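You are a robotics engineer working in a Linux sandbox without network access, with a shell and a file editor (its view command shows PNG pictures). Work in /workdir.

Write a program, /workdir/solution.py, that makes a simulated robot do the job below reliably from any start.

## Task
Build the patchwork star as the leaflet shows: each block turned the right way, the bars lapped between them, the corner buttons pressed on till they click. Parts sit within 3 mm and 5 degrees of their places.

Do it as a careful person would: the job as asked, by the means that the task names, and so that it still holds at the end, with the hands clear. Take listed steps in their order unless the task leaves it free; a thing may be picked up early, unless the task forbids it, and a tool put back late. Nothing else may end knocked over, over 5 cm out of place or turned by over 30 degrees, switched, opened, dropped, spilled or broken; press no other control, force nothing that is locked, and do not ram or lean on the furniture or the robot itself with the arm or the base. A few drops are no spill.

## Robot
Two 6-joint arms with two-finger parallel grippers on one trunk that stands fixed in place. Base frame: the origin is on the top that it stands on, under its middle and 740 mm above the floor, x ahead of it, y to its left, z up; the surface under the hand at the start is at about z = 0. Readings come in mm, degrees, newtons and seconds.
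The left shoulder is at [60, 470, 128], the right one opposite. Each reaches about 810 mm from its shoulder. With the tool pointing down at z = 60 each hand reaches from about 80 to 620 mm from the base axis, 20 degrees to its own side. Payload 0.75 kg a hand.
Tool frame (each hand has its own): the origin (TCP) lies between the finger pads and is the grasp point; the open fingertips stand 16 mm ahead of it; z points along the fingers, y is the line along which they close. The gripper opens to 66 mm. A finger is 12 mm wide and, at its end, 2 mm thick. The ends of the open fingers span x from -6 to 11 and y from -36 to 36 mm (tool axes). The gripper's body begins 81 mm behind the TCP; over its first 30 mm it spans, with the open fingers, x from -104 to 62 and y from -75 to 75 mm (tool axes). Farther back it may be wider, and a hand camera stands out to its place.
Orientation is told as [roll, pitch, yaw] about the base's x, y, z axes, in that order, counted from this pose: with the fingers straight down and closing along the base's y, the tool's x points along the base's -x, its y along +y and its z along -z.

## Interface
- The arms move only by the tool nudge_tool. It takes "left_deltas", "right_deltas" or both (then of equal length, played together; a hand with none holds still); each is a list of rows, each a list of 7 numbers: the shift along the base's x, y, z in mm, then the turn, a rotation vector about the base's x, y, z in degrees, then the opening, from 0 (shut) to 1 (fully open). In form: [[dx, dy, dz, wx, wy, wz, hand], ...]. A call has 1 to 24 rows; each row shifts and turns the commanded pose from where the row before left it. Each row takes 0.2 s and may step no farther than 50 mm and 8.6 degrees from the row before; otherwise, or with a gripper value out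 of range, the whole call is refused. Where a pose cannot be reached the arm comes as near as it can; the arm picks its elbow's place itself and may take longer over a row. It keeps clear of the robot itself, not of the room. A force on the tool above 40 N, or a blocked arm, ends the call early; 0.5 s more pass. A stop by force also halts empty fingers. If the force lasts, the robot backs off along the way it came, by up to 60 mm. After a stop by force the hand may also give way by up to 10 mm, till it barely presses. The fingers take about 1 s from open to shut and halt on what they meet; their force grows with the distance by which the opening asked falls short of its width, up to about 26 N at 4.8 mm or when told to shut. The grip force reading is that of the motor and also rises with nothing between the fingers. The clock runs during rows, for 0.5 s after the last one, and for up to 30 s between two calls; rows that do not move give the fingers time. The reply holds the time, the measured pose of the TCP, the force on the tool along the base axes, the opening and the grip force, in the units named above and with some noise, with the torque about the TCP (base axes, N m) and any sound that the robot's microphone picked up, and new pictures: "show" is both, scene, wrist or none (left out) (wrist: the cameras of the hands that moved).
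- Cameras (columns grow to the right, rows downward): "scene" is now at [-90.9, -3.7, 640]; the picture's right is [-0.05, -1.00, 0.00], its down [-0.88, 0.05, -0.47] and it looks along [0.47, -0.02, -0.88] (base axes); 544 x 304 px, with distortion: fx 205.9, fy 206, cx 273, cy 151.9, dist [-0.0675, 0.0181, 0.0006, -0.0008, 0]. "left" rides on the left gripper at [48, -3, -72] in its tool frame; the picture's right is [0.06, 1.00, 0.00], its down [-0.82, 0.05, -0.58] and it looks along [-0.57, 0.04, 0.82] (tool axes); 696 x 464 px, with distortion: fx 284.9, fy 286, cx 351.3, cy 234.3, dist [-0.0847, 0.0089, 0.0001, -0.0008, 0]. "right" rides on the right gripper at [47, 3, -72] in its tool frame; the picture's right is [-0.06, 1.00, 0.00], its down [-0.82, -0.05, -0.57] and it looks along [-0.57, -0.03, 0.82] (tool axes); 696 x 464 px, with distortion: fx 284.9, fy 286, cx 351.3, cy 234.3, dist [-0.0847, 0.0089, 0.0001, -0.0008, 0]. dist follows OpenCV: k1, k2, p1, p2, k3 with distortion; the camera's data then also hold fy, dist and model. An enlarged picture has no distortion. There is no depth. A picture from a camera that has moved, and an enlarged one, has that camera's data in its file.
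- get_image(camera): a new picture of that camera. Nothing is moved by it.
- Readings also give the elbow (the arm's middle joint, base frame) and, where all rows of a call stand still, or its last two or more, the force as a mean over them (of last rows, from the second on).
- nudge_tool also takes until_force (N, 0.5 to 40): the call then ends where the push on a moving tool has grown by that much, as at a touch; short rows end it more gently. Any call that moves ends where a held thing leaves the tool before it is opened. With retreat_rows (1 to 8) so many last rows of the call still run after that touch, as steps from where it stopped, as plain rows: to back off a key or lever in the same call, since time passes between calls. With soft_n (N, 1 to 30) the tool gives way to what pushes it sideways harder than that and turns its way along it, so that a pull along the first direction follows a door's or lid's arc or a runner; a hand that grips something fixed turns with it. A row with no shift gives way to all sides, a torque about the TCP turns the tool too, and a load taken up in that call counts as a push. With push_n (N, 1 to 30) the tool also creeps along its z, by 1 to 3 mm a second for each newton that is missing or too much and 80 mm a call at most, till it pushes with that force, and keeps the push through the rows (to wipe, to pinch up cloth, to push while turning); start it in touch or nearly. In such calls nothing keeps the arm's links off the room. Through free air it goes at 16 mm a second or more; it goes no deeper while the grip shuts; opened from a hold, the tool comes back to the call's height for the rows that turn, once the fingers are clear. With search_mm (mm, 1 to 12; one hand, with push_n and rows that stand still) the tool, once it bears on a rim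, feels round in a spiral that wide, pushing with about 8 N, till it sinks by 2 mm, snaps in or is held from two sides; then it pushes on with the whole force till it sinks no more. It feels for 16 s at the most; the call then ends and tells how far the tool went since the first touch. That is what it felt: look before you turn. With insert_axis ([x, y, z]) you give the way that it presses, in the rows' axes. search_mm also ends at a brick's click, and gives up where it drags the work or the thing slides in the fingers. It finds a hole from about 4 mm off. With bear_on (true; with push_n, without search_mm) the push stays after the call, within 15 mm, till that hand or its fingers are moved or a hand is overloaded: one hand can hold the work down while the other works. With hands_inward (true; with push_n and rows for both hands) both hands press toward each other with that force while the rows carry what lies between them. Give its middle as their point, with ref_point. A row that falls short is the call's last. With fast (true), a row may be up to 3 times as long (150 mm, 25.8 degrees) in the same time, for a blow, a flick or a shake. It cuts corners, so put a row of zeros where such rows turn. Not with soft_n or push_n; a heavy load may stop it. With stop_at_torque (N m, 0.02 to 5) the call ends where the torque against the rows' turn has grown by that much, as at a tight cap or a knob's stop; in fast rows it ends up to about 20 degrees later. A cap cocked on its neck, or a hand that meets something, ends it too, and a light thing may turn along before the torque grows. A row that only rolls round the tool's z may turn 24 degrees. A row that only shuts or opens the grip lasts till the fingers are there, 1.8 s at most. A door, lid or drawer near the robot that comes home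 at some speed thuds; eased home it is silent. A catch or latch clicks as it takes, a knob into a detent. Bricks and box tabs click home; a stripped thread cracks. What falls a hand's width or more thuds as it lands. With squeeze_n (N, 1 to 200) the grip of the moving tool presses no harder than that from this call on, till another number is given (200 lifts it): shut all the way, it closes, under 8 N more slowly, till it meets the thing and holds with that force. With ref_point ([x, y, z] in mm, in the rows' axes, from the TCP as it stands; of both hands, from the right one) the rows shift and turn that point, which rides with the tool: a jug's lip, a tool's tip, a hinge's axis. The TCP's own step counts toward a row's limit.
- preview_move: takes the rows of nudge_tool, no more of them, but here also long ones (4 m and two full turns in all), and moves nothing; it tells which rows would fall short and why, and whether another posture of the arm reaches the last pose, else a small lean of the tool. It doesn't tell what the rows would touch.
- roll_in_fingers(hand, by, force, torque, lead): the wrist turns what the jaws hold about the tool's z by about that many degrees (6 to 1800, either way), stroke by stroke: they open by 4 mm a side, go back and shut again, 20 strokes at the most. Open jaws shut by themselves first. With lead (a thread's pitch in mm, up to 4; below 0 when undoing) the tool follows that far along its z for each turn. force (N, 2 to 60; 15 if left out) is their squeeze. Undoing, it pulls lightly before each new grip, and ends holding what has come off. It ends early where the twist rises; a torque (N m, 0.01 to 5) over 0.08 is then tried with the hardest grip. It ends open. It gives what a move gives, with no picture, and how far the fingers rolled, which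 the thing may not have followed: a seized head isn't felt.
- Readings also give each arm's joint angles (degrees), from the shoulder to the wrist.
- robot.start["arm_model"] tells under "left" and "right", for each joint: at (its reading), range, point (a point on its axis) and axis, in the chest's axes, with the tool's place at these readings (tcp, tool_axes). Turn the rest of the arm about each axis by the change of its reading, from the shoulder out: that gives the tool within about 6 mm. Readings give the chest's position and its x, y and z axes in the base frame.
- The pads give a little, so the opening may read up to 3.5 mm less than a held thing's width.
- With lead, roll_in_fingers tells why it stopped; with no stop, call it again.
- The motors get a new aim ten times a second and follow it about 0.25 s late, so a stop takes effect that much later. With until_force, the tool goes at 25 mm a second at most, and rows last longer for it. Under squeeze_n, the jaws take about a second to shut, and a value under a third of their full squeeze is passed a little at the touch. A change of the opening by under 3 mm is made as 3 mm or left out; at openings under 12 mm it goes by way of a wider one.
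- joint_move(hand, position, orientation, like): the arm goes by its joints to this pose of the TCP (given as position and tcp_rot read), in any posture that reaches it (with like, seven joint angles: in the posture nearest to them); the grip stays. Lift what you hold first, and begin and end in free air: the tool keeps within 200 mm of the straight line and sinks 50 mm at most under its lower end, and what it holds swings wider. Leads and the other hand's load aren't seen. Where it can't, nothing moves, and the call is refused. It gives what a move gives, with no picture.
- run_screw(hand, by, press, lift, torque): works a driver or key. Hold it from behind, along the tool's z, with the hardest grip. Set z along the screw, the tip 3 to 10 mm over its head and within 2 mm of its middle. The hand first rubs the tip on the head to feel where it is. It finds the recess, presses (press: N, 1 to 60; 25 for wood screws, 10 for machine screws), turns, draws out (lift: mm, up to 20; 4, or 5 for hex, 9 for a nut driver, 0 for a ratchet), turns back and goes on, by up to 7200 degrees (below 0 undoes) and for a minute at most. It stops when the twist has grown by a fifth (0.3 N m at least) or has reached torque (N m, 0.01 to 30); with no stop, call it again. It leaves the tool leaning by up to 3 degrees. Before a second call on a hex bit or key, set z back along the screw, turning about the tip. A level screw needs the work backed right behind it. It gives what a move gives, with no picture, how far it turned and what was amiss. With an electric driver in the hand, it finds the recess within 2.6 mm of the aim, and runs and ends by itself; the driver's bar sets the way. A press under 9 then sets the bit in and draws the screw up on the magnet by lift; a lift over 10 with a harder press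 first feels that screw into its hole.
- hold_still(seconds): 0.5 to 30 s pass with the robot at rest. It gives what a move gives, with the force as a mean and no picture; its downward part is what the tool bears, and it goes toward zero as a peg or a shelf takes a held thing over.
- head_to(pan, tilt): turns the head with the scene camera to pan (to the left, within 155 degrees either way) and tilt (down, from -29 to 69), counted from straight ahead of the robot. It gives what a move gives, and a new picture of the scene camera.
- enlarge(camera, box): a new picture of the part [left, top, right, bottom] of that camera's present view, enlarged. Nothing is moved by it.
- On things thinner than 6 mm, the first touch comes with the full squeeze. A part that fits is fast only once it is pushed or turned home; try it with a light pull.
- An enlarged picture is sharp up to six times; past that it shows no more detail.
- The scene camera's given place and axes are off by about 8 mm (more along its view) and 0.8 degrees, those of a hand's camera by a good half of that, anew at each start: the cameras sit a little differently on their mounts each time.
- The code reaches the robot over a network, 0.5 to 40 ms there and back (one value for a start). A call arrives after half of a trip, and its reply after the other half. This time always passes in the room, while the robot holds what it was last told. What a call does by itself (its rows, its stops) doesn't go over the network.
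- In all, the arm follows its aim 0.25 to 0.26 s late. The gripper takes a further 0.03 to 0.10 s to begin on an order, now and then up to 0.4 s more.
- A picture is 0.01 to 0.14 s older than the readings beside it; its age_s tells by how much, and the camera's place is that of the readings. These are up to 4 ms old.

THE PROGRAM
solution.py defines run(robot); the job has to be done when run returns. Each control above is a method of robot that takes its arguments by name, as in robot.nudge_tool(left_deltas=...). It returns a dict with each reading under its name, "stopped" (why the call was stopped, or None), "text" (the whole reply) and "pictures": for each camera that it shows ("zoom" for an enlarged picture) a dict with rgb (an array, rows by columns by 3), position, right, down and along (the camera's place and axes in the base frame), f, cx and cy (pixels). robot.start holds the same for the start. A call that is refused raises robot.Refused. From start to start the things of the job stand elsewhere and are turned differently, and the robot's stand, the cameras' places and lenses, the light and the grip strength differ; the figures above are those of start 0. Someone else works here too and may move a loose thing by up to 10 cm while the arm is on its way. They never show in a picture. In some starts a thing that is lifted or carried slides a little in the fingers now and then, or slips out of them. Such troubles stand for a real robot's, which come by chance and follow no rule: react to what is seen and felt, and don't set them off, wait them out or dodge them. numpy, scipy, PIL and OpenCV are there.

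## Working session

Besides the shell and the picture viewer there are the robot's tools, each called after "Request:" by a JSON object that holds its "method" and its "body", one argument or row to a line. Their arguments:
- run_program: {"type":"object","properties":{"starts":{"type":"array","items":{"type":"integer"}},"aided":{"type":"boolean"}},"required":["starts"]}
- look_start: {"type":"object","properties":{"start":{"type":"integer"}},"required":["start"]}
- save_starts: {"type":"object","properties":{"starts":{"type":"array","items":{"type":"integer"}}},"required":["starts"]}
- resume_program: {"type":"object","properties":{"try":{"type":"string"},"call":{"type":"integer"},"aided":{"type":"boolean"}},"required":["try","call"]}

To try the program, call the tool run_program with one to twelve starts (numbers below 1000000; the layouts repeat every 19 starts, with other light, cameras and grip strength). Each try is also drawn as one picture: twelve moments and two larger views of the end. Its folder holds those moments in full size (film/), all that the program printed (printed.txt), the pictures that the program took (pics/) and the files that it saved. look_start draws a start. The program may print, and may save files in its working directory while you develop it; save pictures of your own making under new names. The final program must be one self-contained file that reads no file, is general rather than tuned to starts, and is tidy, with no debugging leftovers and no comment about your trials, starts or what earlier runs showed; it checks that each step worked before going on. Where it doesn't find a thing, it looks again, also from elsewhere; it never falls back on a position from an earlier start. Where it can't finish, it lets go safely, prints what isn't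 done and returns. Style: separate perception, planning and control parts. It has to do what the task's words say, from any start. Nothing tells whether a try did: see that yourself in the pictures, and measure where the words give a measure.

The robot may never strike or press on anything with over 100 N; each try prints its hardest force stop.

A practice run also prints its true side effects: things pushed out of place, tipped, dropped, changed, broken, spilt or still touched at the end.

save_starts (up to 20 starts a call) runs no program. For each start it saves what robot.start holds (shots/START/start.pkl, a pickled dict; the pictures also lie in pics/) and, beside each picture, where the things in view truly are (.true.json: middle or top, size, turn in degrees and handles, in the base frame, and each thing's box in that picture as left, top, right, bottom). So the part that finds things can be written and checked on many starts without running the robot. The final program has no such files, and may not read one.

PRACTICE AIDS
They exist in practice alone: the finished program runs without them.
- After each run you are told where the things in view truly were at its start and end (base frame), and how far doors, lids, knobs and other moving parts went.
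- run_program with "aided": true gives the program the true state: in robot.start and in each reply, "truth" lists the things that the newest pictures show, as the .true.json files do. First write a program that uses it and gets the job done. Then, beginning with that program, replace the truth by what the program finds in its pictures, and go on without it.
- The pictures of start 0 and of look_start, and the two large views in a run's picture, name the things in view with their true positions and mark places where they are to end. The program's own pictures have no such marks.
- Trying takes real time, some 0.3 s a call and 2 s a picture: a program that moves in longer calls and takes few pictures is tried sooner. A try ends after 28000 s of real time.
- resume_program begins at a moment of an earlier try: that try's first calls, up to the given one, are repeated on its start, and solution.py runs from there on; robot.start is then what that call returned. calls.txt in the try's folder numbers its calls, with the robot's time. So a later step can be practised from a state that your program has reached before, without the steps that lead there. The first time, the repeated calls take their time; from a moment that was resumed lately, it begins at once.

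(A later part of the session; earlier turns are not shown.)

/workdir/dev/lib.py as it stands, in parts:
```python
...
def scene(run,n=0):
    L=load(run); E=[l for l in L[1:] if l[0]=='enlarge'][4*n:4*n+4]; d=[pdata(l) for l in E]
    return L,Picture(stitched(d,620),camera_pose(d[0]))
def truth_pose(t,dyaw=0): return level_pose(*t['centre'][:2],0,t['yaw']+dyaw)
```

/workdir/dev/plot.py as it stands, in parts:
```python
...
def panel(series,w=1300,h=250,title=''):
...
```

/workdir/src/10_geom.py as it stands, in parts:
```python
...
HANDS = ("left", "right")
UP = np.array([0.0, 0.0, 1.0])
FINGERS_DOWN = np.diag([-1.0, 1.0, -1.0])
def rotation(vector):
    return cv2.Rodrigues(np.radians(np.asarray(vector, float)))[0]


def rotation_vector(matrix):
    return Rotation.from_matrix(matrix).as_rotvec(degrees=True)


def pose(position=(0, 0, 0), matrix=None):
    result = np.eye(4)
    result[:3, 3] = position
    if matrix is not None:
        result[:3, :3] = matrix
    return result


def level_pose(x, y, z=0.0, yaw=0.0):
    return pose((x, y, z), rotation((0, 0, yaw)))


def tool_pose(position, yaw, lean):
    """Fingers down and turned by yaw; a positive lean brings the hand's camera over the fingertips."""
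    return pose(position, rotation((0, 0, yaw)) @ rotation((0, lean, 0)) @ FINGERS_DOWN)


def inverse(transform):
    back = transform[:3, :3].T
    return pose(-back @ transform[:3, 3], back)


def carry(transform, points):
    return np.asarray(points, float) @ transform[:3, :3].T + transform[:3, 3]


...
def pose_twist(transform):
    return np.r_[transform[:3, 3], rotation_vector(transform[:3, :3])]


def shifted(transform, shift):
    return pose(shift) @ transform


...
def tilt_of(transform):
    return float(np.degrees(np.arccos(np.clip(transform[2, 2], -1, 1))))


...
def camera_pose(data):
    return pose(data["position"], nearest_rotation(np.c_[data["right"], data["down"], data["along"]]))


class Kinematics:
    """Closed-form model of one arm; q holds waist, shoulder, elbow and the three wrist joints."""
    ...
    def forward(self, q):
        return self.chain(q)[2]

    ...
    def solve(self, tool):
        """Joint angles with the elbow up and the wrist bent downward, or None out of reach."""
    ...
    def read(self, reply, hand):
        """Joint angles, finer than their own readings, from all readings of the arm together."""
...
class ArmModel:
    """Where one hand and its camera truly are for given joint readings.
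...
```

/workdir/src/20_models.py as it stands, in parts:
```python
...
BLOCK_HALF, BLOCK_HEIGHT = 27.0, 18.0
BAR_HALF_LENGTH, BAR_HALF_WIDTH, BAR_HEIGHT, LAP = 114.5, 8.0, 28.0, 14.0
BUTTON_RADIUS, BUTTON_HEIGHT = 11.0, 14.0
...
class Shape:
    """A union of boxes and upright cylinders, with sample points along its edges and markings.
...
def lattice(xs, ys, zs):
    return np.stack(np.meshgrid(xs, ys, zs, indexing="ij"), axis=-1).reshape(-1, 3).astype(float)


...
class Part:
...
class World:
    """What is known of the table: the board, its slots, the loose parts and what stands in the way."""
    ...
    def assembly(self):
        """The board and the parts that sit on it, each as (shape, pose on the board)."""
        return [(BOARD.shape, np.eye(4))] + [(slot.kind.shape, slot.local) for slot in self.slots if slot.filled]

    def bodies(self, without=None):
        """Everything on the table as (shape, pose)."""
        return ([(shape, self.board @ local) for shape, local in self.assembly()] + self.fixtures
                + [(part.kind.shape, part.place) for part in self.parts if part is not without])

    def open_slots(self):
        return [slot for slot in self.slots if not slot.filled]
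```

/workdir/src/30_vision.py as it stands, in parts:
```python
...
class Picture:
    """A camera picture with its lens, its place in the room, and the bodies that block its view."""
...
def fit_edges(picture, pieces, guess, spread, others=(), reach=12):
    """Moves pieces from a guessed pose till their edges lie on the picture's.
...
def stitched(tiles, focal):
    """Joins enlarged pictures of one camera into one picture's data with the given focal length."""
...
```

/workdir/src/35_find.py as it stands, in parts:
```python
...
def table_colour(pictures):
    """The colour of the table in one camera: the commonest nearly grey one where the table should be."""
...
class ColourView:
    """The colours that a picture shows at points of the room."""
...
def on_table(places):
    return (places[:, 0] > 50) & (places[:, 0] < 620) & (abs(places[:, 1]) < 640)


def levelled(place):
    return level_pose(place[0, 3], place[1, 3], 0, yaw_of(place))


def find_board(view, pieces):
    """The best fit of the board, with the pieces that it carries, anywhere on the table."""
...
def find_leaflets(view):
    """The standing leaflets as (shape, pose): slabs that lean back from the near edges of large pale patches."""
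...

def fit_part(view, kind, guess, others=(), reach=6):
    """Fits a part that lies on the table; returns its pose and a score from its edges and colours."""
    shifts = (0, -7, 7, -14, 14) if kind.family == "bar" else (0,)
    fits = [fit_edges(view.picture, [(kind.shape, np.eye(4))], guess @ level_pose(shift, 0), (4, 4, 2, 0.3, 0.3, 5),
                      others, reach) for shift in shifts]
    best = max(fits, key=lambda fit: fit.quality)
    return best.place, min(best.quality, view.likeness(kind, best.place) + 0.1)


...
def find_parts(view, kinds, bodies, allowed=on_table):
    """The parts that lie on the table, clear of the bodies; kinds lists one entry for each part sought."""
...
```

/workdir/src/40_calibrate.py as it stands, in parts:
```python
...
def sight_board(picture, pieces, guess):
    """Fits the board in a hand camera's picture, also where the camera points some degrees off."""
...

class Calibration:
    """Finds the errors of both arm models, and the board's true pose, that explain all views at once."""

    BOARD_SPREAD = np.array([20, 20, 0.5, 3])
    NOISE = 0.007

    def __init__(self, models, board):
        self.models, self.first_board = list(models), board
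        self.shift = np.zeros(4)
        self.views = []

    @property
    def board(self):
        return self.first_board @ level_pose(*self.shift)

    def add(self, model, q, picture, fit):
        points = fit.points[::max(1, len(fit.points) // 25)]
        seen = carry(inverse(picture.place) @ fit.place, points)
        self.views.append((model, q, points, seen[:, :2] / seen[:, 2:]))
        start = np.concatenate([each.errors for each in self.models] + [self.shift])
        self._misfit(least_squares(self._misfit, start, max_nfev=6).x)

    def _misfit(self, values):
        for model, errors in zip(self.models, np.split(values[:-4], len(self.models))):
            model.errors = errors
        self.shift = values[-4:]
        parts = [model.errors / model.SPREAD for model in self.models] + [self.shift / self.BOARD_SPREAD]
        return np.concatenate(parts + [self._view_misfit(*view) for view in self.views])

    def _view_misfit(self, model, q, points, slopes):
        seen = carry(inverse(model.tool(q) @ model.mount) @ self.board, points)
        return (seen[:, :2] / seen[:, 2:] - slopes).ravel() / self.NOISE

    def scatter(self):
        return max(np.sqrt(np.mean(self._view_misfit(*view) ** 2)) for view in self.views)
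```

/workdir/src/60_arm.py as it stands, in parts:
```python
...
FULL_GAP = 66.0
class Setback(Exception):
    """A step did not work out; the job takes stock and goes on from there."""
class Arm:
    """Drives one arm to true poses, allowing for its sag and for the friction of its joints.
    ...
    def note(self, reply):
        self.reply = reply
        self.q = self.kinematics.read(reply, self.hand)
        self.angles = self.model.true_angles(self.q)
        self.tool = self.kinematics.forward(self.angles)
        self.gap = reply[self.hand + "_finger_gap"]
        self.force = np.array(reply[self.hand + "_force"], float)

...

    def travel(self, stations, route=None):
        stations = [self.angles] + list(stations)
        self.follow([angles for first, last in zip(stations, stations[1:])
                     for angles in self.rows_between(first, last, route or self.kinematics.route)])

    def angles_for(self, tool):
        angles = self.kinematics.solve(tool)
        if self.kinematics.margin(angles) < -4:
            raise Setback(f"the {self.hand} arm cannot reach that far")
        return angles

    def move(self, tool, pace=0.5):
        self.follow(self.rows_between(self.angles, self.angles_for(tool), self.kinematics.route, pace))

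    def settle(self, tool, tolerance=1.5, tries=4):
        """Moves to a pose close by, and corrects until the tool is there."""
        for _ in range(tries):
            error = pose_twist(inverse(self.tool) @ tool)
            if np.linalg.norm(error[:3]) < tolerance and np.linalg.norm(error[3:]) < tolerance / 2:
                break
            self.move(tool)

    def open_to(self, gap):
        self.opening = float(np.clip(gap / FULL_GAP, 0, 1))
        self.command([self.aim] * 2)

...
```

View /workdir/tmp/a.png

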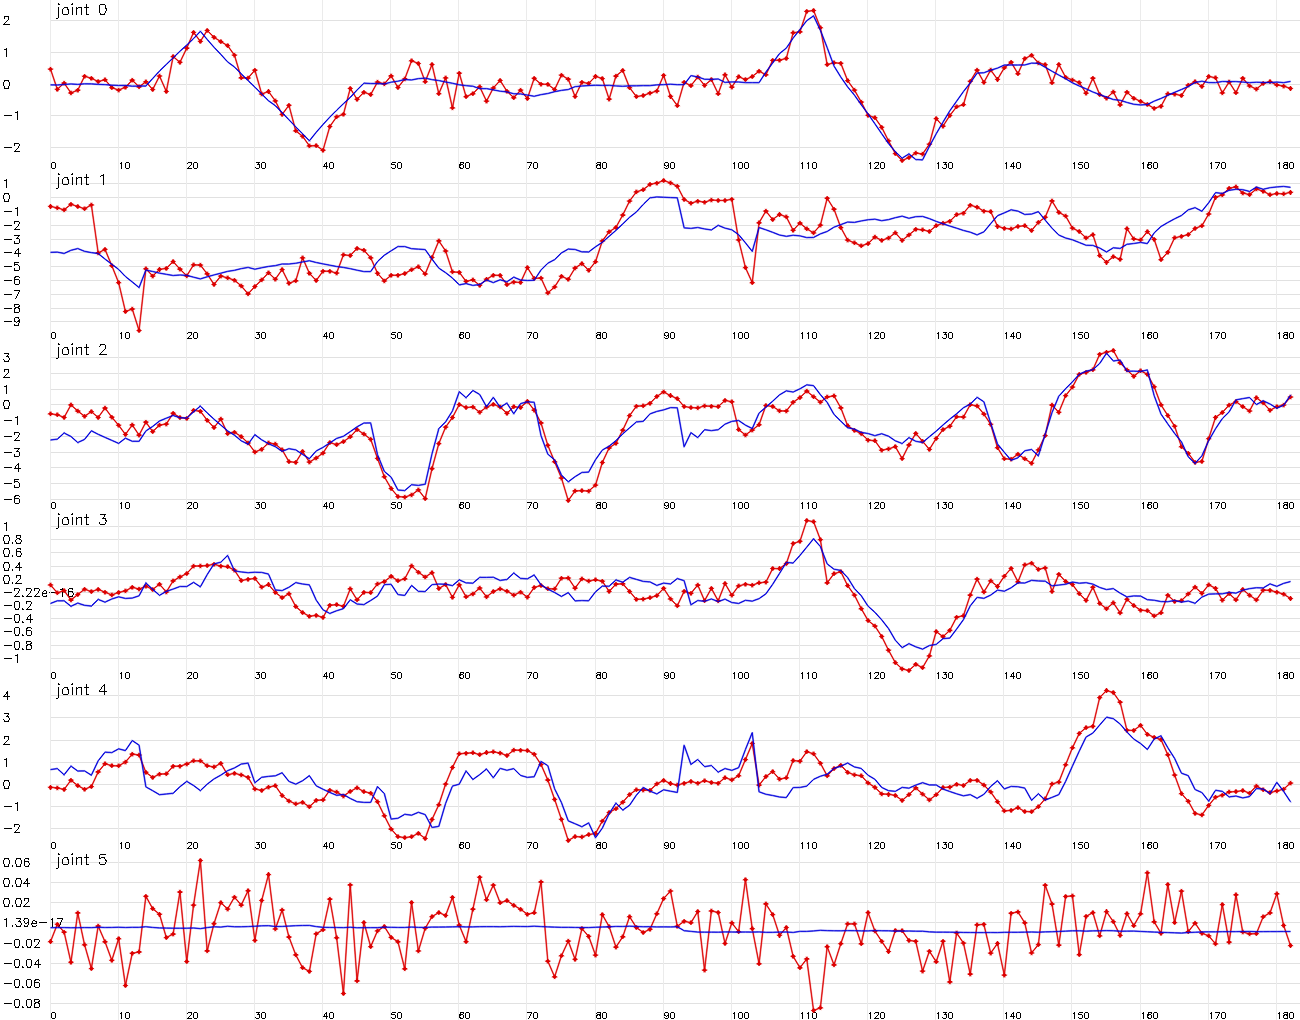

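```bash
cd /workdir; cat > src/50_plan.py <<'E'

# ======================================================================================
# Planning: grips, relays and ways clear of everything on the table
# ======================================================================================

PAD_POINT = np.array([2.5, 0.0, 9.0])
TIP_REACH = 6.3
CARRY_HEIGHT = 72.0
ROBOT_FEET = [(Shape(cylinders=[(0, 0, 45, 0, 700), (60, 470, 105, 0, 150), (60, -470, 105, 0, 150)], step=100),
               np.eye(4))]


@dataclass(frozen=True)
class Handling:
    """How a family of parts is gripped: the width, the gaps to take and to let go, and the tips' height on it."""

    width: float
    taking_gap: float
    leaving_gap: float
    tip_height: float
    yaw_step: int
    lean_costs: tuple


HANDLING = {
    "block": Handling(2 * BLOCK_HALF, 66, 61, 5.5, 90, ((12, 0), (24, 0), (0, 0.3), (-12, 2))),
    "bar": Handling(2 * BAR_HALF_WIDTH, 31, 24, 15, 180, ((0, 0), (10, 0), (22, 3), (-12, 1))),
    "button": Handling(2 * BUTTON_RADIUS, 37, 30, 2.5, 20, ((12, 0), (0, 0.3), (24, 0.3))),
}


def grip_pose(kind, yaw, lean):
    """The tool's pose in the frame of the part that it holds."""
    slant = np.radians(abs(lean))
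    height = HANDLING[kind.family].tip_height + TIP_REACH * (np.cos(slant) + np.sin(slant))
    return tool_pose((0, 0, height), yaw, lean) @ pose(-PAD_POINT)


def box_points(low, high, step):
    points = lattice(*(np.linspace(a, b, int((b - a) / step) + 2) for a, b in zip(low, high)))
    return points[((points == low) | (points == high)).any(1)]


def finger_points():
    rows = []
    for z in (15.5, 13, 10, 6, 1, -5, -12, -20, -30, -40, -52):
        half, thick = 6.3 + 0.4 * (15.5 - z), np.interp(-z, (-16, 16, 52), (2, 13, 24))
        rows.append(lattice(np.linspace(-half, half, 7) + PAD_POINT[0], (0, thick), [z]))
    return np.vstack(rows)


FINGER = finger_points()
PALM = np.vstack([box_points((-24, -76, -111), (18, 76, -78), 20), box_points((-112, -24, -135), (-30, 24, -94), 16),
                  box_points((30, -14, -110), (62, 14, -70), 16), box_points((-45, -45, -245), (45, 45, -111), 30)])


def hand_points(gap):
    finger = FINGER + (0, gap / 2, 0)
    return np.vstack([finger, finger * (1, -1, 1), PALM])


def clearance(points, bodies, enough=12.0):
    """The least distance from the points to the bodies, up to what is enough."""
    least = enough
    for shape, where in bodies:
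        local = (points - where[:3, 3]) @ where[:3, :3]
        near = ((local > shape.low - least) & (local < shape.high + least)).all(1)
        if near.any():
            least = min(least, shape.distance(local[near]).min())
        if least < 0:
            break
    return least


def at_carry_height(tool, place):
    """The tool's pose straight over a part at this place, high enough to clear all that is built."""
    return shifted(tool, (CARRY_HEIGHT - place[2, 3]) * UP)


def rest_pose(hand):
    return tool_pose((280, 470 if hand == "left" else -470, 260), 0, 0)


def joint_route(first, last, fractions):
    return [first + fraction * (last - first) for fraction in fractions]


@dataclass
class Move:
    """One hand takes a part with a grip and sets it down at a goal: on a slot, or on the table for a new grip."""

    hand: str
    part: Part
    grip: np.ndarray
    goal: np.ndarray
    slot: Slot
    cost: float


class Planner:
    RELAY_COST = 5.0

    def __init__(self, world, kinematics):
        self.world, self.kinematics = world, kinematics

    def stances(self, hand, kind, place, gap, bodies):
        """The cost of each grip (yaw, lean) with which a hand can come down on a part at this place."""
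        kinematics, handling, costs = self.kinematics[hand], HANDLING[kind.family], {}
        if np.linalg.norm((place[:3, 3] - kinematics.shoulder)[:2]) > 700:
            return costs
        points, bodies = hand_points(gap), bodies + ROBOT_FEET
        for yaw, (lean, lean_cost) in itertools.product(range(0, 360, handling.yaw_step), handling.lean_costs):
            low = place @ grip_pose(kind, yaw, lean)
            tools = (low, at_carry_height(low, place))
            margin = min(kinematics.margin(kinematics.solve(tool)) for tool in tools)
            if margin > 3:
                room = clearance(np.vstack([carry(tool, points) for tool in tools]), bodies)
                if room > 1.5:
                    costs[yaw, lean] = lean_cost / 2 + 8 / margin + 5 / room
        return costs

    def pairings(self, hand, part, takes, goal, leaves, slot):
        """Moves that join a way to take the part with a way to leave it at the goal."""
        return [Move(hand, part, grip_pose(part.kind, yaw, lean), goal @ level_pose(0, 0, 0, later - yaw), slot, a + b)
                for (yaw, lean), a in takes.items() for (later, same), b in leaves.items()
                if same == lean and (later - yaw) % part.kind.symmetry == 0]

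    def takes(self, hand, part):
        gap = HANDLING[part.kind.family].taking_gap
        return self.stances(hand, part.kind, part.place, gap, self.world.bodies(without=part))

    def leaves(self, hand, slot):
        """Grips to fill a slot; the farther out the arm works, the less finely it moves."""
        goal = self.world.board @ slot.local
        reach = np.linalg.norm((goal[:3, 3] - self.kinematics[hand].shoulder)[:2])
        costs = self.stances(hand, slot.kind, goal, HANDLING[slot.kind.family].leaving_gap, self.world.bodies())
        return {grip: cost + reach / 100 for grip, cost in costs.items()}

    def next_move(self, parts, slots, busy_hand):
        """The best move that brings one of the parts to one of the slots, or toward it."""
        takes = {(hand, part): self.takes(hand, part) for hand in HANDS for part in parts}
        leaves = {(hand, slot): self.leaves(hand, slot) for hand in HANDS for slot in slots}
        pairs = [(part, slot) for part in parts for slot in slots if part.kind is slot.kind]
        moves = [move for hand in HANDS for part, slot in pairs for move in
                 self.pairings(hand, part, takes[hand, part], self.world.board @ slot.local, leaves[hand, slot], slot)]
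        if not moves:
            pairs.sort(key=lambda pair: min([cost for hand in HANDS for cost in takes[hand, pair[0]].values()] + [99]))
            moves = next(filter(None, (self.relays(part, slot, takes, leaves) for part, slot in pairs)), [])
        return min(moves, key=lambda move: move.cost + (move.hand != busy_hand), default=None)

    def free_spots(self, part):
        """Poses on the open table in front of the robot at which the part has room all round."""
        bodies = self.world.bodies(without=part) + ROBOT_FEET
        yaws = {"block": range(0, 360, 45), "bar": range(0, 180, 30), "button": [0]}[part.kind.family]
        spots = [level_pose(x, y, 0, yaw) for x, y, _ in lattice(np.arange(120, 450, 40), np.arange(-320, 321, 40), [0])
                 for yaw in yaws]
        return [spot for spot in spots if clearance(carry(spot, part.kind.shape.points[::3]), bodies, 30) >= 24]

    def relays(self, part, slot, takes, leaves):
        """Moves to a spot on the table from which some hand can bring the part to the slot."""
        bodies, gap = self.world.bodies(without=part), HANDLING[part.kind.family].taking_gap
        goal, moves = self.world.board @ slot.local, []
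        if not any(takes[hand, part] for hand in HANDS) or not any(leaves[hand, slot] for hand in HANDS):
            return moves
        for spot in sorted(self.free_spots(part), key=lambda each: np.linalg.norm(each[:2, 3] - (160, 0))):
            there = {hand: self.stances(hand, part.kind, spot, gap, bodies) for hand in HANDS}
            firsts = [move for hand in HANDS for move in self.pairings(hand, part, takes[hand, part], spot, there[hand], None)]
            seconds = [move.cost for hand in HANDS for move in self.pairings(hand, part, there[hand], goal, leaves[hand, slot], slot)]
            if firsts and seconds:
                moves.append(min(firsts, key=lambda move: move.cost))
                moves[-1].cost += min(seconds)
            if len(moves) >= 16:
                break
        return moves

    def way(self, hand, first, last, points, without=None):
        """Stations, as joint angles, on a way from first to last on which the hand's points touch nothing."""
        kinematics, bodies = self.kinematics[hand], self.world.bodies(without) + ROBOT_FEET
        ends = [kinematics.forward(angles) for angles in (first, last)]

        def room(stations):
            route = [angles for a, b in zip([first] + stations, stations)
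                     for angles in kinematics.route(a, b, np.linspace(0.04, 0.96, 24))]
            if min(map(kinematics.margin, route)) < -4:
                return -np.inf
            return clearance(np.vstack([carry(kinematics.forward(angles), points) for angles in route]), bodies, 14)

        detours = [[]]
        for shift in ((-50, 0, 20), (-100, 0, 30), (0, 0, 50), (-160, 0, 40), (60, 0, 30)):
            near_first, near_last = (kinematics.solve(shifted(tool, shift)) for tool in ends)
            detours += [vias for vias in ([near_last], [near_first], [near_first, near_last])
                        if all(kinematics.margin(via) > 0 for via in vias)]
        best, most = [], -np.inf
        for vias in detours:
            found = room(vias + [last])
            if found > most + 1:
                best, most = vias, found
            if most >= 13:
                break
        return best + [last] if most > 0 else None

    def viewpoints(self, hand, mount, count=7):
        """Joint angles, as unlike each other as can be, from which the hand's camera sees the board."""
        kinematics, options = self.kinematics[hand], []
        points, bodies = hand_points(66), self.world.bodies() + ROBOT_FEET
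        for yaw, lean, roll, distance in itertools.product(range(-180, 180, 30), (0, 20, 40), (-25, 0, 25), (210, 290)):
            turn = rotation((0, 0, yaw)) @ rotation((roll, 0, 0)) @ rotation((0, lean, 0)) @ FINGERS_DOWN
            tool = pose(self.world.board[:3, 3] - turn @ carry(mount, distance * np.array([0, -0.29, 0.96])), turn)
            angles, placed = kinematics.solve(tool), carry(tool, points)
            if (kinematics.margin(angles) > 8 and abs(angles[5]) < 150 and placed[:, 2].min() > 95
                    and clearance(placed, bodies, 50) > 45):
                options.append(angles)
        weighted = np.array(options) * (1, 1, 1, 1, 1, 0.4)
        chosen = [np.argmin(np.linalg.norm(weighted - weighted.mean(0), axis=1))]
        while len(chosen) < count:
            chosen.append(np.argmax(np.min([np.linalg.norm(weighted - weighted[index], axis=1) for index in chosen], 0)))
        return [options[chosen[0]]] + sorted((options[index] for index in chosen[1:]), key=lambda angles: angles[5])
E
cat > tmp/plan1.py <<'E'
import sys; sys.path.insert(0,'dev'); from lib import *
import os
def world(st):
    fn=f'tmp/world{st}.pkl'
    L,p=scene(f'010_start{st}'); tr=L[0][2]['truth']; white=table_colour([p]); W=World()
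    f=find_board(ColourView(p,white),W.assembly()); W.board=truth_pose(tr[0]); p.place=W.board@inverse(f.place)@p.place
    v=ColourView(p,white); W.fixtures=find_leaflets(v); W.parts=find_parts(v,[s.kind for s in W.slots],W.bodies()); return W,L[0][2]
for st in [int(a) for a in sys.argv[1:]]:
    W,S=world(st); K={h:Kinematics(S,h) for h in HANDS}; P=Planner(W,K); hand='left'; out=[]; t0=time.time()
    cur={h:K[h].solve(rest_pose(h)) for h in HANDS}; print(st,[len(P.viewpoints(h,ArmModel(S,h).mount)) for h in HANDS],round(time.time()-t0,1))
    while W.open_slots():
        step=W.open_slots()[0].step; slots=[s for s in W.open_slots() if s.step==step]
        m=P.next_move([p for p in W.parts if any(p.kind is s.kind for s in slots)],slots,hand)
        if m is None: out.append('FAIL'); slots[0].filled=True; continue
        hand=m.hand; k=K[hand]; a=k.solve(at_carry_height(m.part.place@m.grip,m.part.place)); b=k.solve(at_carry_height(m.goal@m.grip,m.goal))
        w1=P.way(hand,cur[hand],a,hand_points(66)); w2=P.way(hand,a,b,np.vstack([hand_points(30),carry(inverse(m.grip),m.part.kind.shape.points[::3])]),m.part); cur[hand]=b
        out.append(f"{hand[0]}:{m.part.kind.name[:3]}{'' if m.slot else '*'} {m.cost:.1f} l{180-tilt_of(m.grip):.0f} r{np.linalg.norm((m.goal[:3,3]-k.shoulder)[:2]):.0f} w{w1 and len(w1)}{w2 and len(w2)}")
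        if m.slot: m.slot.filled=True; W.parts.remove(m.part)
        else: m.part.place=m.goal
    print('  ',' | '.join(out),round(time.time()-t0))
E
python3 tmp/plan1.py 0 1 5 10 11 12 > tmp/o1.txt & python3 tmp/plan1.py 13 14 15 16 17 18 > tmp/o2.txt; wait; cat tmp/o1.txt tmp/o2.txt
```

```text
0 [7, 7] 0.1
   l:tea 6.6 l12 r483 w11 | l:red 6.9 l24 r520 w11 | l:red 7.3 l24 r546 w11 | l:tea 7.4 l12 r564 w11 | l:yel 7.6 l24 r580 w11 | l:tea 8.1 l24 r612 w11 | l:red 8.4 l24 r619 w11 | l:red 8.5 l24 r642 w22 | l:tea* 8.7 l12 r434 w11 | r:tea 7.4 l24 r560 w11 | FAIL | FAIL | FAIL | FAIL | FAIL | FAIL | FAIL | r:but 6.5 l12 r414 w11 | l:but 6.7 l12 r435 w11 | l:but 8.1 l12 r563 w11 | r:but 8.2 l12 r566 w11 8
1 [7, 7] 0.1
   l:tea 6.2 l12 r453 w11 | l:red 6.6 l24 r490 w11 | l:red 7.0 l12 r518 w11 | l:tea 7.1 l12 r533 w11 | l:yel 7.3 l12 r550 w11 | l:red 7.8 l24 r589 w11 | l:tea 8.0 l12 r583 w11 | l:red 8.1 l24 r612 w11 | l:tea* 8.6 l12 r355 w11 | r:tea 7.3 l24 r536 w11 | FAIL | FAIL | FAIL | FAIL | FAIL | FAIL | FAIL | r:but 6.3 l12 r404 w11 | l:but 6.4 l12 r406 w11 | l:but 7.7 l12 r532 w11 | r:but 7.6 l12 r537 w11 15
5 [7, 7] 0.1
   l:tea 5.5 l12 r383 w11 | l:red 6.1 l12 r434 w11 | l:red 6.1 l12 r438 w11 | l:yel 6.5 l12 r483 w11 | l:tea 6.7 l12 r489 w11 | l:tea 6.7 l12 r497 w11 | l:red 7.1 l12 r534 w12 | l:red 7.3 l24 r537 w11 | l:tea 8.0 l24 r583 w11 | FAIL | FAIL | FAIL | FAIL | FAIL | FAIL | FAIL | l:but 5.6 l12 r333 w11 | l:but 7.2 l12 r500 w11 | l:but 8.1 l12 r512 w11 | l:but 9.8 l24 r634 w11 6
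10 [7, 7] 0.1
   l:tea 6.1 l12 r438 w11 | l:red 6.5 l12 r480 w12 | l:red 6.8 l12 r500 w11 | l:tea 7.0 l12 r528 w11 | l:yel 7.1 l12 r536 w11 | l:tea 7.5 l12 r563 w11 | l:red 7.7 l24 r580 w11 | l:red 8.0 l24 r596 w11 | l:tea 8.4 l24 r635 w11 | FAIL | FAIL | FAIL | FAIL | FAIL | FAIL | FAIL | l:but 6.2 l12 r389 w11 | l:but 7.6 l12 r530 w11 | r:but 6.7 l12 r438 w11 | r:but 8.1 l12 r567 w11 7
11 [7, 7] 0.1
   l:tea 6.4 l12 r470 w11 | l:red 6.9 l24 r520 w11 | l:red 7.0 l12 r526 w11 | l:tea 7.5 l24 r574 w11 | l:yel 7.5 l12 r570 w11 | l:tea 7.8 l12 r584 w11 | l:red 8.2 l24 r620 w11 | l:red 8.5 l24 r625 w11 | l:tea* 8.7 l12 r474 w11 | r:tea 7.5 l12 r566 w11 | FAIL | FAIL | FAIL | FAIL | FAIL | FAIL | FAIL | r:but 6.6 l12 r442 w11 | l:but 6.5 l12 r420 w11 | l:but 8.9 l12 r583 w11 | r:but 8.0 l12 r563 w11 7
12 [7, 7] 0.1
   l:tea 6.6 l12 r488 w11 | l:red 7.1 l24 r531 w11 | r:tea 6.3 l24 r426 w11 | l:red 7.3 l12 r549 w11 | l:tea 7.6 l24 r580 w11 | l:yel 7.7 l24 r587 w11 | l:red 8.8 l24 r646 w11 | l:red 8.9 l24 r632 w11 | l:tea* 8.0 l12 r474 w11 | r:tea 6.8 l12 r501 w11 | FAIL | FAIL | FAIL | FAIL | FAIL | FAIL | FAIL | r:but 6.0 l12 r379 w11 | r:but 7.1 l12 r499 w11 | l:but 6.7 l12 r439 w11 | l:but 8.9 l12 r583 w11 8
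13 [7, 7] 0.1
   l:tea 6.5 l12 r472 w11 | l:red 6.9 l12 r509 w11 | l:red 7.2 l24 r536 w11 | l:tea 7.3 l24 r552 w11 | l:yel 7.5 l24 r568 w11 | l:tea 7.9 l24 r601 w11 | l:red 8.2 l24 r608 w11 | l:red 10.0 l24 r631 w11 | l:tea* 9.2 l12 r514 w11 | r:tea 8.0 l24 r603 w11 | FAIL | FAIL | FAIL | FAIL | FAIL | FAIL | FAIL | r:but 6.8 l12 r449 w11 | l:but 6.5 l12 r424 w11 | l:but 8.0 l12 r550 w11 | r:but 9.5 l12 r611 w11 7
14 [7, 7] 0.1
   l:tea 6.4 l12 r465 w11 | l:red 6.8 l12 r498 w11 | l:tea 7.1 l12 r537 w11 | l:red 7.2 l24 r531 w11 | l:yel 7.4 l12 r560 w11 | l:tea 8.0 l24 r599 w11 | l:red 7.9 l24 r595 w11 | l:red 9.4 l24 r624 w11 | l:tea 10.5 l24 r656 w11 | FAIL | FAIL | FAIL | FAIL | FAIL | FAIL | FAIL | l:but 6.5 l12 r419 w11 | l:but 7.6 l12 r533 w11 | r:but 6.7 l12 r437 w11 | r:but 9.2 l12 r602 w11 6
15 [7, 7] 0.1
   l:tea 5.8 l12 r414 w11 | l:red 6.1 l12 r442 w11 | l:tea 6.5 l12 r480 w11 | l:red 6.5 l12 r482 w11 | l:yel 6.8 l12 r506 w11 | l:red 7.2 l12 r539 w11 | l:tea 7.6 l12 r550 w11 | l:tea 8.6 l24 r601 w11 | l:red* 8.6 l24 r593 w11 | r:red 7.2 l12 r540 w11 | FAIL | FAIL | FAIL | FAIL | FAIL | FAIL | FAIL | r:but 6.8 l12 r444 w11 | l:but 5.9 l12 r369 w11 | l:but 6.9 l12 r474 w11 | r:but 9.1 l12 r596 w11 10
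16 [7, 7] 0.1
   l:tea 7.4 l12 r557 w11 | r:yel 6.7 l24 r486 w11 | l:red 7.9 l24 r598 w11 | l:red 8.1 l24 r618 w11 | l:tea* 7.8 l12 r434 w11 | r:tea 5.6 l12 r387 w11 | l:red* 8.3 l12 r434 w11 | r:red 6.1 l12 r430 w11 | l:tea* 7.9 l12 r434 w11 | r:tea 6.6 l12 r480 w11 | l:red* 8.4 l24 r434 w11 | r:red 7.1 l12 r530 w11 | l:tea* 9.2 l24 r434 w11 | r:tea 7.8 l24 r585 w11 | FAIL | FAIL | FAIL | FAIL | FAIL | FAIL | FAIL | r:but 5.7 l12 r338 w11 | r:but 7.0 l12 r485 w11 | r:but 7.6 l12 r531 w11 | r:but 9.8 l24 r635 w11 14
17 [7, 7] 0.1
   l:tea 6.2 l12 r445 w11 | l:red 6.6 l12 r492 w11 | l:red 6.8 l12 r502 w11 | l:tea 7.2 l24 r545 w11 | l:yel 7.2 l12 r545 w11 | l:tea 7.4 l24 r563 w11 | l:red 7.9 l24 r593 w11 | l:red 8.0 l24 r601 w11 | l:tea* 9.3 l12 r529 w11 | r:tea 8.0 l24 r604 w11 | FAIL | FAIL | FAIL | FAIL | FAIL | FAIL | FAIL | r:but 7.1 l12 r472 w11 | l:but 6.2 l12 r395 w11 | l:but 8.0 l12 r552 w11 | r:but 9.1 l12 r603 w11 7
18 [7, 7] 0.1
   l:tea 7.2 l12 r541 w11 | l:red 7.7 l24 r585 w11 | l:red 7.8 l24 r600 w11 | r:yel 7.2 l24 r514 w11 | l:tea 8.5 l24 r634 w11 | l:red* 8.7 l12 r434 w11 | r:red 6.4 l12 r457 w11 | l:tea* 8.1 l12 r434 w11 | r:tea 5.9 l12 r416 w11 | l:tea* 8.0 l12 r474 w11 | r:tea 6.8 l12 r505 w11 | l:red* 8.7 l24 r474 w11 | r:red 7.4 l12 r557 w11 | FAIL | FAIL | FAIL | FAIL | FAIL | FAIL | FAIL | r:but 6.0 l12 r368 w11 | r:but 7.3 l12 r508 w11 | l:but 7.3 l12 r491 w11 | l:but 9.8 l24 r637 w11 12
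```

```bash
cd /workdir; python3 - <<'E'
s=open('src/50_plan.py').read()
s=s.replace('''    """How a family of parts is gripped: the width, the gaps to take and to let go, and the tips' height on it."""
''','''    """How a family of parts is gripped; short_of_seat is left to go when the fingertips reach its neighbours."""
''').replace("    tip_height: float\n","    tip_height: float\n    short_of_seat: float\n")
s=s.replace("61, 5.5, 90","61, 5.5, 0, 90").replace("24, 15, 180","24, 15, 5, 180").replace("30, 2.5, 20","30, 2.5, 0, 20")
s=s.replace('''        goal = self.world.board @ slot.local
        reach''','''        handling = HANDLING[slot.kind.family]
        goal = shifted(self.world.board @ slot.local, handling.short_of_seat * UP)
        reach''').replace("HANDLING[slot.kind.family].leaving_gap, self","handling.leaving_gap, self")
open('src/50_plan.py','w').write(s)
s=open('src/35_find.py').read()
s=s.replace("(abs(places[:, 1]) < 640)","(abs(places[:, 1]) < 730)")
s=s.replace("def fit_part(view, kind, guess, others=(), reach=6):","def fit_part(view, kind, guess, others=(), reach=6, spread=(4, 4, 2, 0.3, 0.3, 5)):")
s=s.replace('''guess @ level_pose(shift, 0), (4, 4, 2, 0.3, 0.3, 5),
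                      others, reach) for shift in shifts]''','''guess @ level_pose(shift, 0), spread, others, reach)
            for shift in shifts]''')
open('src/35_find.py','w').write(s)
s=open('src/40_calibrate.py').read()
a=s.index('class Calibration')
s=s[:a]+'''class Calibration:
    """Finds the errors of both arm models, and the board's true pose, that explain all views at once."""

    BOARD_SPREAD = np.array([20, 20, 0.5, 3])
    NOISE = 0.007

    def __init__(self, start, board):
        self.models = {hand: ArmModel(start, hand) for hand in HANDS}
        self.first_board, self.shift, self.views = board, np.zeros(4), []

    @property
    def board(self):
        return self.first_board @ level_pose(*self.shift)

    def board_in_camera(self, hand, q):
        return inverse(self.models[hand].tool(q) @ self.models[hand].mount) @ self.board

    def add(self, hand, q, picture, pieces):
        fit = sight_board(picture, pieces, picture.place @ self.board_in_camera(hand, q))
        if fit.quality > 0.7:
            points = fit.points[::max(1, len(fit.points) // 25)]
            seen = carry(inverse(picture.place) @ fit.place, points)
            self.views.append((hand, q, points, seen[:, :2] / seen[:, 2:]))
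            start = np.concatenate([model.errors for model in self.models.values()] + [self.shift])
            self._misfit(least_squares(self._misfit, start, max_nfev=6).x)

    def _misfit(self, values):
        for model, errors in zip(self.models.values(), np.split(values[:-4], len(HANDS))):
            model.errors = errors
        self.shift = values[-4:]
        priors = [model.errors / model.SPREAD for model in self.models.values()] + [self.shift / self.BOARD_SPREAD]
        return np.concatenate(priors + [self._view_misfit(*view) for view in self.views])

    def _view_misfit(self, hand, q, points, slopes):
        seen = carry(self.board_in_camera(hand, q), points)
        return (seen[:, :2] / seen[:, 2:] - slopes).ravel() / self.NOISE

    def sound(self):
        """Whether each arm has had enough views, and all of them agree."""
        return (all(sum(view[0] == hand for view in self.views) >= 5 for hand in HANDS)
                and all(np.sqrt(np.mean(self._view_misfit(*view) ** 2)) < 1 for view in self.views))
'''
open('src/40_calibrate.py','w').write(s)
E
cat > src/70_job.py <<'E'

# ======================================================================================
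# Control: looking, taking and setting down
# ======================================================================================


class Workshop:
    """The robot at its table: keeps the picture of the world up to date and moves the hands through it."""

    HEAD_TILT = 55
    OVERVIEW_SLOPES, OVERVIEW_FOCAL = np.array([0.88, 0.46]), 600

    def __init__(self, robot):
        self.robot = robot
        self.arms = {hand: Arm(robot, hand) for hand in HANDS}
        self.world = World()
        self.planner = Planner(self.world, {hand: arm.kinematics for hand, arm in self.arms.items()})
        self.head_correction = np.eye(4)
        self.whites = {}
        self.busy = None

    def overview(self, pan=0):
        """A sharp picture of the table from the head, joined from four enlarged ones."""
        data = self.robot.head_to(pan=pan, tilt=self.HEAD_TILT)["pictures"]["scene"]
        middle, tiles = np.array([data["cx"], data["cy"]]), []
        for side in itertools.product((-1, 1), repeat=2):
            corners = np.sort([middle - 4 * np.array(side), middle + data["f"] * self.OVERVIEW_SLOPES * side], axis=0)
            box = np.clip(corners, 0, data["rgb"].shape[1::-1]).astype(int).ravel().tolist()
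            tiles.append(self.robot.enlarge(camera="scene", box=box)["pictures"]["zoom"])
        picture = Picture(stitched(tiles, self.OVERVIEW_FOCAL), camera_pose(data) @ self.head_correction)
        if "scene" not in self.whites:
            self.whites["scene"] = table_colour([picture])
        return ColourView(picture, self.whites["scene"])

    def look_for_board(self):
        """Returns an overview that shows the board, and the board's pose in it."""
        for pan in (0, 20, -20):
            view = self.overview(pan)
            fit = find_board(view, self.world.assembly())
            if fit and fit.quality > 0.7:
                return view, fit.place
        raise Setback("the board is not to be seen")

    def aligned(self, view, seen_board):
        """The same view, with the camera put where the board's known pose says that it is."""
        view.picture.place = self.world.board @ inverse(seen_board) @ view.picture.place
        return ColourView(view.picture, self.whites["scene"])

    def calibrate(self):
        """Learns the errors of both arms and of the head camera; begins anew if the board is moved meanwhile."""
        self.rest()
        view, seen = self.look_for_board()
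        for _ in range(3):
            self.world.board = levelled(seen)
            self.world.fixtures = find_leaflets(self.aligned(view, seen))
            calibration, before = Calibration(self.robot.start, self.world.board), seen
            for hand, arm in self.arms.items():
                pictures = []
                for angles in self.planner.viewpoints(hand, arm.model.mount):
                    self.go(arm, arm.kinematics.forward(angles), route=joint_route)
                    pictures.append(arm.picture())
                    calibration.add(hand, arm.q, pictures[-1], self.world.assembly())
                self.whites[hand] = table_colour(pictures)
            self.rest()
            view, seen = self.look_for_board()
            if calibration.sound() and np.abs(pose_twist(inverse(before) @ seen)).max() < 3:
                for hand, arm in self.arms.items():
                    arm.model = calibration.models[hand]
                    arm.note(arm.reply)
                self.world.board = levelled(calibration.board)
                self.head_correction = inverse(view.picture.place) @ self.world.board @ inverse(seen) @ view.picture.place
                return
        raise Setback("the arms' views of the board do not agree")

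    def survey(self):
        """Finds the board, the leaflets and all loose parts anew."""
        self.rest()
        view, seen = self.look_for_board()
        self.world.board = levelled(seen)
        view = self.aligned(view, seen)
        self.world.fixtures, self.world.parts = find_leaflets(view), []
        for pan in (None, -25, 25):
            missing = [slot.kind for slot in self.world.open_slots()]
            for part in self.world.parts:
                missing.remove(part.kind)
            if missing and pan is not None:
                view = self.overview(pan)
                fit = fit_edges(view.picture, self.world.assembly(), self.world.board, (8, 8, 8, 0.8, 0.8, 3))
                view = self.aligned(view, fit.place) if fit.quality > 0.7 else view
            self.world.parts += [Part(part.kind, levelled(part.place))
                                 for part in find_parts(view, missing, self.world.bodies())]

    def rest(self):
        for hand, arm in self.arms.items():
            if np.linalg.norm(arm.tool[:3, 3] - rest_pose(hand)[:3, 3]) > 40:
                self.swing(arm, rest_pose(hand))
        self.busy = None

    def go(self, arm, tool, load=None, route=None):
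        """Brings a hand, with the points of its load, to a pose; the other hand makes room first."""
        if self.busy not in (None, arm):
            self.rest()
        self.busy = arm
        self.swing(arm, tool, load, route)

    def swing(self, arm, tool, load=None, route=None):
        points = hand_points(max(arm.gap, arm.opening * FULL_GAP))
        points = points if load is None else np.vstack([points, load])
        stations = self.planner.way(arm.hand, arm.angles, arm.angles_for(tool), points, route or arm.kinematics.route)
        if not stations:
            raise Setback(f"the {arm.hand} hand finds no free way")
        arm.travel(stations, route or arm.kinematics.route)

    def view(self, arm):
        return ColourView(arm.picture(), self.whites[arm.hand])


class Handler:
    """Carries out one planned move."""

    def __init__(self, workshop, move):
        self.workshop, self.world, self.move = workshop, workshop.world, move
        self.arm, self.kind = workshop.arms[move.hand], move.part.kind
        self.handling = HANDLING[self.kind.family]
        self.held = inverse(move.grip)

    @property
    def place(self):
        return self.arm.tool @ self.held

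    def tool_for(self, place):
        return place @ inverse(self.held)

    def take(self):
        arm, part = self.arm, self.move.part
        arm.opening = self.handling.taking_gap / FULL_GAP
        self.workshop.go(arm, at_carry_height(self.tool_for(part.place), part.place))
        view, others = self.workshop.view(arm), self.world.bodies(without=part)
        place = part.place
        for reach in (24, 8):
            place, score = fit_part(view, self.kind, place, others, reach, (8, 8, 5, 0.3, 0.3, 5))
        dbg('hover', self.kind.name, arm.hand, round(score, 2), pose_twist(inverse(part.place) @ place))  #DBG
        if score < 0.6 or np.linalg.norm(place[:2, 3] - part.place[:2, 3]) > 16:
            raise Setback(f"the {self.kind.name} is not where it was")
        tool = self.tool_for(shifted(levelled(place), place[2, 3] * UP))
        arm.move(shifted(tool, (self.kind.height + 4) * UP))
        arm.settle(shifted(tool, (self.kind.height + 4) * UP), 2.5)
        arm.move(shifted(tool, UP), 0.3)
        arm.settle(tool, 1.5, 2)
        dbg('at part', pose_twist(inverse(tool) @ arm.tool), arm.force)  #DBG
        self.held = inverse(arm.tool) @ place
        arm.open_to(0)
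        dbg('gripped', arm.gap, arm.force)  #DBG
        if abs(arm.gap - self.handling.width + 1) > 3:
            arm.open_to(self.handling.taking_gap)
            raise Setback(f"the fingers did not close on the {self.kind.name}")
        self.world.parts.remove(part)
        arm.move(at_carry_height(arm.tool, place))
        self.see_held(arm.picture())

    def see_held(self, picture):
        """Measures how the part sits in the fingers."""
        if self.arm.gap < self.handling.width - 4:
            raise Setback(f"the {self.kind.name} has slipped out")
        pieces = [(self.kind.shape, np.eye(4))]
        fit = fit_edges(picture, pieces, self.place, (3, 3, 3, 3, 3, 3), reach=14)
        fit = fit_edges(picture, pieces, fit.place, (3, 3, 3, 3, 3, 3), reach=4)
        dbg('held', round(fit.quality, 2), pose_twist(inverse(self.place) @ fit.place))  #DBG
        self.held = inverse(self.arm.tool) @ fit.place

    def bring_over(self, goal):
        load = carry(self.held, self.kind.shape.points[::3])
        self.workshop.go(self.arm, at_carry_height(self.tool_for(goal), goal), load)

    def let_go(self):
        self.arm.open_to(self.handling.leaving_gap)
        self.arm.move(at_carry_height(self.arm.tool, self.place))

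    def set_down(self):
        goal = self.move.goal
        self.bring_over(goal)
        self.see_held(self.arm.picture())
        self.arm.move(self.tool_for(shifted(goal, 8 * UP)))
        self.arm.move(self.tool_for(shifted(goal, -2 * UP)), 0.15)
        dbg('down', pose_twist(inverse(goal) @ self.place), self.arm.force)  #DBG
        self.world.parts.append(Part(self.kind, levelled(self.place)))
        self.let_go()

    def see_board(self, picture, spread=(3, 3, 3, 0.3, 0.3, 1)):
        """The board's pose as this hand sees it from here."""
        place = self.world.board
        for reach in (16, 5):
            fit = fit_edges(picture, self.world.assembly(), place, spread, [(self.kind.shape, self.place)], reach)
            place = fit.place
        dbg('board', round(fit.quality, 2), len(fit.points), pose_twist(inverse(self.world.board) @ place))  #DBG
        if fit.quality < 0.6:
            raise Setback("the board is not where it was")
        return place
E
python3 - <<'E'
s=open('/workdir/src/50_plan.py').read()
s=s.replace("def way(self, hand, first, last, points, without=None):","def way(self, hand, first, last, points, route):").replace("self.kinematics[hand], self.world.bodies(without) + ROBOT_FEET\n        ends","self.kinematics[hand], self.world.bodies() + ROBOT_FEET\n        ends")
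s=s.replace('''            route = [angles for a, b in zip([first] + stations, stations)
                     for angles in kinematics.route(a, b, np.linspace(0.04, 0.96, 24))]
            if min(map(kinematics.margin, route)) < -4:''','''            steps = [angles for a, b in zip([first] + stations, stations)
                     for angles in route(a, b, np.linspace(0.04, 0.96, 24))]
            if min(map(kinematics.margin, steps)) < -4:''').replace("for angles in route]), bodies, 14)","for angles in steps]), bodies, 14)")
open('/workdir/src/50_plan.py','w').write(s)
s=open('/workdir/src/20_models.py').read()
s=s.replace('''        return ([(shape, self.board @ local) for shape, local in self.assembly()] + self.fixtures
                + [(part''','''        built = [] if self.board is None else [(shape, self.board @ local) for shape, local in self.assembly()]
        return (built + self.fixtures
                + [(part''')
open('/workdir/src/20_models.py','w').write(s)
s=open('/workdir/src/60_arm.py').read()
s=s.replace("def travel(self, stations, route=None):","def travel(self, stations, route):").replace("last, route or self.kinematics.route)])","last, route)])")
open('/workdir/src/60_arm.py','w').write(s)
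E
sed -i 's/w1=P.way(hand,cur\[hand\],a,hand_points(66)); w2=P.way(hand,a,b,np.vstack(\[hand_points(30),carry(inverse(m.grip),m.part.kind.shape.points\[::3\])\]),m.part)/w1=P.way(hand,cur[hand],a,hand_points(66),k.route); W.parts.remove(m.part); w2=P.way(hand,a,b,np.vstack([hand_points(30),carry(inverse(m.grip),m.part.kind.shape.points[::3])]),k.route); W.parts.append(m.part)/; s/print(.  .,. | ..join(out)/print("  "," | ".join(o for o in out if o[2:5] in ("lig","dar","IL"))/' tmp/plan1.py
python3 tmp/plan1.py 0 1 5 10 11 12 > tmp/o1.txt & python3 tmp/plan1.py 13 14 15 16 17 18 > tmp/o2.txt; wait; cat tmp/o1.txt tmp/o2.txt
```

```text
0 [7, 7] 0.1
   r:lig 8.6 l0 r504 w11 | r:lig 9.0 l10 r542 w11 | r:lig 9.6 l10 r586 w11 | r:dar 8.4 l10 r484 w11 | r:dar 8.9 l10 r536 w11 | r:dar 10.1 l10 r592 w11 | r:dar* 9.9 l0 r553 w11 | l:dar 8.5 l0 r492 w11 12
1 [7, 7] 0.1
   r:lig 8.6 l0 r501 w11 | r:lig 9.0 l10 r532 w11 | r:lig 9.3 l10 r569 w11 | r:dar 8.2 l10 r463 w11 | r:dar 8.8 l10 r520 w11 | r:dar 9.8 l10 r580 w12 | r:dar* 12.6 l22 r638 w11 | l:dar 8.1 l10 r461 w11 19
5 [7, 7] 0.1
   l:lig 12.3 l22 r411 w11 | r:lig* 10.0 l0 r434 w11 | l:lig 8.2 l0 r458 w11 | r:lig* 10.0 l10 r474 w12 | l:lig 8.7 l10 r510 w11 | r:dar 10.1 l10 r590 w11 | r:dar* 9.0 l0 r434 w11 | l:dar 7.8 l0 r418 w11 | r:dar* 9.4 l0 r434 w11 | l:dar 8.2 l0 r460 w11 | r:dar* 10.0 l10 r474 w11 | l:dar 8.7 l10 r508 w11 12
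10 [7, 7] 0.1
   r:lig 9.3 l10 r566 w11 | r:lig 10.3 l10 r603 w11 | r:lig* 13.1 l0 r514 w11 | l:lig 11.9 l10 r603 w11 | r:dar 8.5 l10 r496 w11 | r:dar 9.2 l10 r553 w11 | r:dar 14.8 l22 r614 w11 | r:dar* 9.3 l0 r514 w11 | l:dar 8.1 l0 r453 w11 15
11 [7, 7] 0.1
   r:lig 9.1 l0 r541 w11 | r:lig 9.4 l10 r569 w11 | r:lig 10.3 l10 r603 w11 | r:dar 8.6 l10 r495 w11 | r:dar 9.4 l10 r554 w11 | r:dar* 10.2 l0 r395 w11 | l:dar 8.8 l0 r497 w11 | r:dar* 10.5 l0 r395 w11 | l:dar 9.3 l0 r545 w11 15
12 [7, 7] 0.1
   r:lig 8.4 l0 r480 w11 | r:lig 9.6 l0 r505 w11 | r:lig 9.0 l10 r539 w11 | r:dar 7.8 l10 r430 w11 | r:dar 8.4 l10 r490 w11 | r:dar 9.4 l10 r553 w11 | r:dar* 10.1 l0 r553 w11 | l:dar 8.6 l0 r505 w11 11
13 [7, 7] 0.1
   r:lig 8.9 l10 r533 w11 | r:lig 9.4 l10 r576 w11 | r:lig 13.3 l22 r623 w11 | r:dar 8.8 l10 r525 w11 | r:dar 9.4 l10 r573 w11 | r:dar 14.1 l22 r626 w11 | r:dar* 9.7 l0 r466 w11 | l:dar 8.5 l0 r480 w11 11
14 [7, 7] 0.1
   r:lig 9.3 l10 r562 w11 | r:lig 13.2 l22 r614 w11 | r:lig* 9.5 l0 r434 w11 | l:lig 8.3 l0 r467 w11 | r:dar 8.8 l10 r521 w11 | r:dar 9.3 l10 r564 w11 | r:dar 13.0 l22 r612 w11 | r:dar* 14.2 l10 r377 w11 | l:dar 13.0 l22 r616 w11 14
15 [7, 7] 0.1
   r:lig 9.0 l0 r533 w11 | r:lig 9.4 l10 r572 w11 | r:lig 13.1 l22 r616 w11 | r:dar 8.7 l10 r514 w11 | r:dar 9.3 l10 r566 w11 | r:dar 14.3 l22 r622 w11 | r:dar* 10.4 l10 r364 w11 | l:dar 9.2 l10 r411 w11 14
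16 [7, 7] 0.1
   r:lig 7.9 l10 r432 w11 | r:lig 8.2 l10 r466 w11 | r:lig 8.9 l10 r507 w11 | r:dar 7.6 l10 r404 w11 | r:dar 8.1 l10 r457 w11 | r:dar 8.7 l10 r515 w11 | FAIL 14
17 [7, 7] 0.1
   r:lig 9.4 l10 r568 w11 | r:lig 10.0 l10 r599 w11 | r:lig 13.6 l22 r637 w11 | r:dar 8.9 l10 r531 w11 | r:dar 9.9 l10 r588 w11 | r:dar* 9.5 l0 r434 w11 | l:dar 8.3 l0 r468 w11 | r:dar* 10.0 l0 r403 w11 | l:dar 8.9 l10 r518 w11 10
18 [7, 7] 0.1
   r:lig 8.2 l0 r463 w11 | r:lig 8.6 l0 r495 w11 | r:lig 9.3 l10 r535 w11 | r:dar 7.8 l10 r431 w11 | r:dar 8.4 l10 r486 w11 | r:dar 9.1 l10 r544 w11 | FAIL 13
```

```bash
cd /workdir; cat > tmp/an8.py <<'E'
import sys; sys.path.insert(0,'dev'); from lib import *; from plot import panel
R=pickle.load(open('tmp/ramp.pkl','rb')); cols=[]
for st in (0,1,2):
    qc,q,qt,p,pt=R[st]; K=Kinematics(load(f'009_start{st}')[0][2],'right'); T0=K.forward(qc[0]); F=level_pose(*T0[:3,3],K.sign*qc[0][0])
    def c(q):
        T=K.forward(q); return np.r_[carry(inverse(F),T[:3,3]),F[:3,:3].T@rotation_vector(T[:3,:3]@T0[:3,:3].T)]
    a,b=np.array([c(v) for v in qc]),np.array([c(v) for v in q])
    cols.append(np.vstack([panel([(a[:,j],0,0),(b[:,j]-(b-a)[:,j].mean(),2,1)],w=600,h=170,title=f'start {st} '+'radial tang z roll pitch yaw'.split()[j]) for j in range(6)]))
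    print(np.corrcoef(np.diff(q-qc,axis=0)[:38].T))
cv2.imwrite('tmp/a.png',np.hstack(cols))
E
python3 tmp/an8.py
```

```text
[[ 1.   -0.02  0.06 -0.35 -0.3   0.39]
 [-0.02  1.   -0.74  0.34  0.53  0.05]
 [ 0.06 -0.74  1.   -0.16 -0.78 -0.14]
 [-0.35  0.34 -0.16  1.    0.14 -0.12]
 [-0.3   0.53 -0.78  0.14  1.    0.05]
 [ 0.39  0.05 -0.14 -0.12  0.05  1.  ]]
[[ 1.    0.52 -0.52  0.02  0.22  0.44]
 [ 0.52  1.   -0.79  0.08  0.49  0.21]
 [-0.52 -0.79  1.   -0.11 -0.76 -0.3 ]
 [ 0.02  0.08 -0.11  1.   -0.03  0.18]
 [ 0.22  0.49 -0.76 -0.03  1.    0.21]
 [ 0.44  0.21 -0.3   0.18  0.21  1.  ]]
[[ 1.    0.14 -0.2  -0.37 -0.    0.51]
 [ 0.14  1.   -0.78  0.22  0.63  0.25]
 [-0.2  -0.78  1.   -0.02 -0.83 -0.35]
 [-0.37  0.22 -0.02  1.    0.12 -0.42]
 [-0.    0.63 -0.83  0.12  1.    0.25]
 [ 0.51  0.25 -0.35 -0.42  0.25  1.  ]]
```

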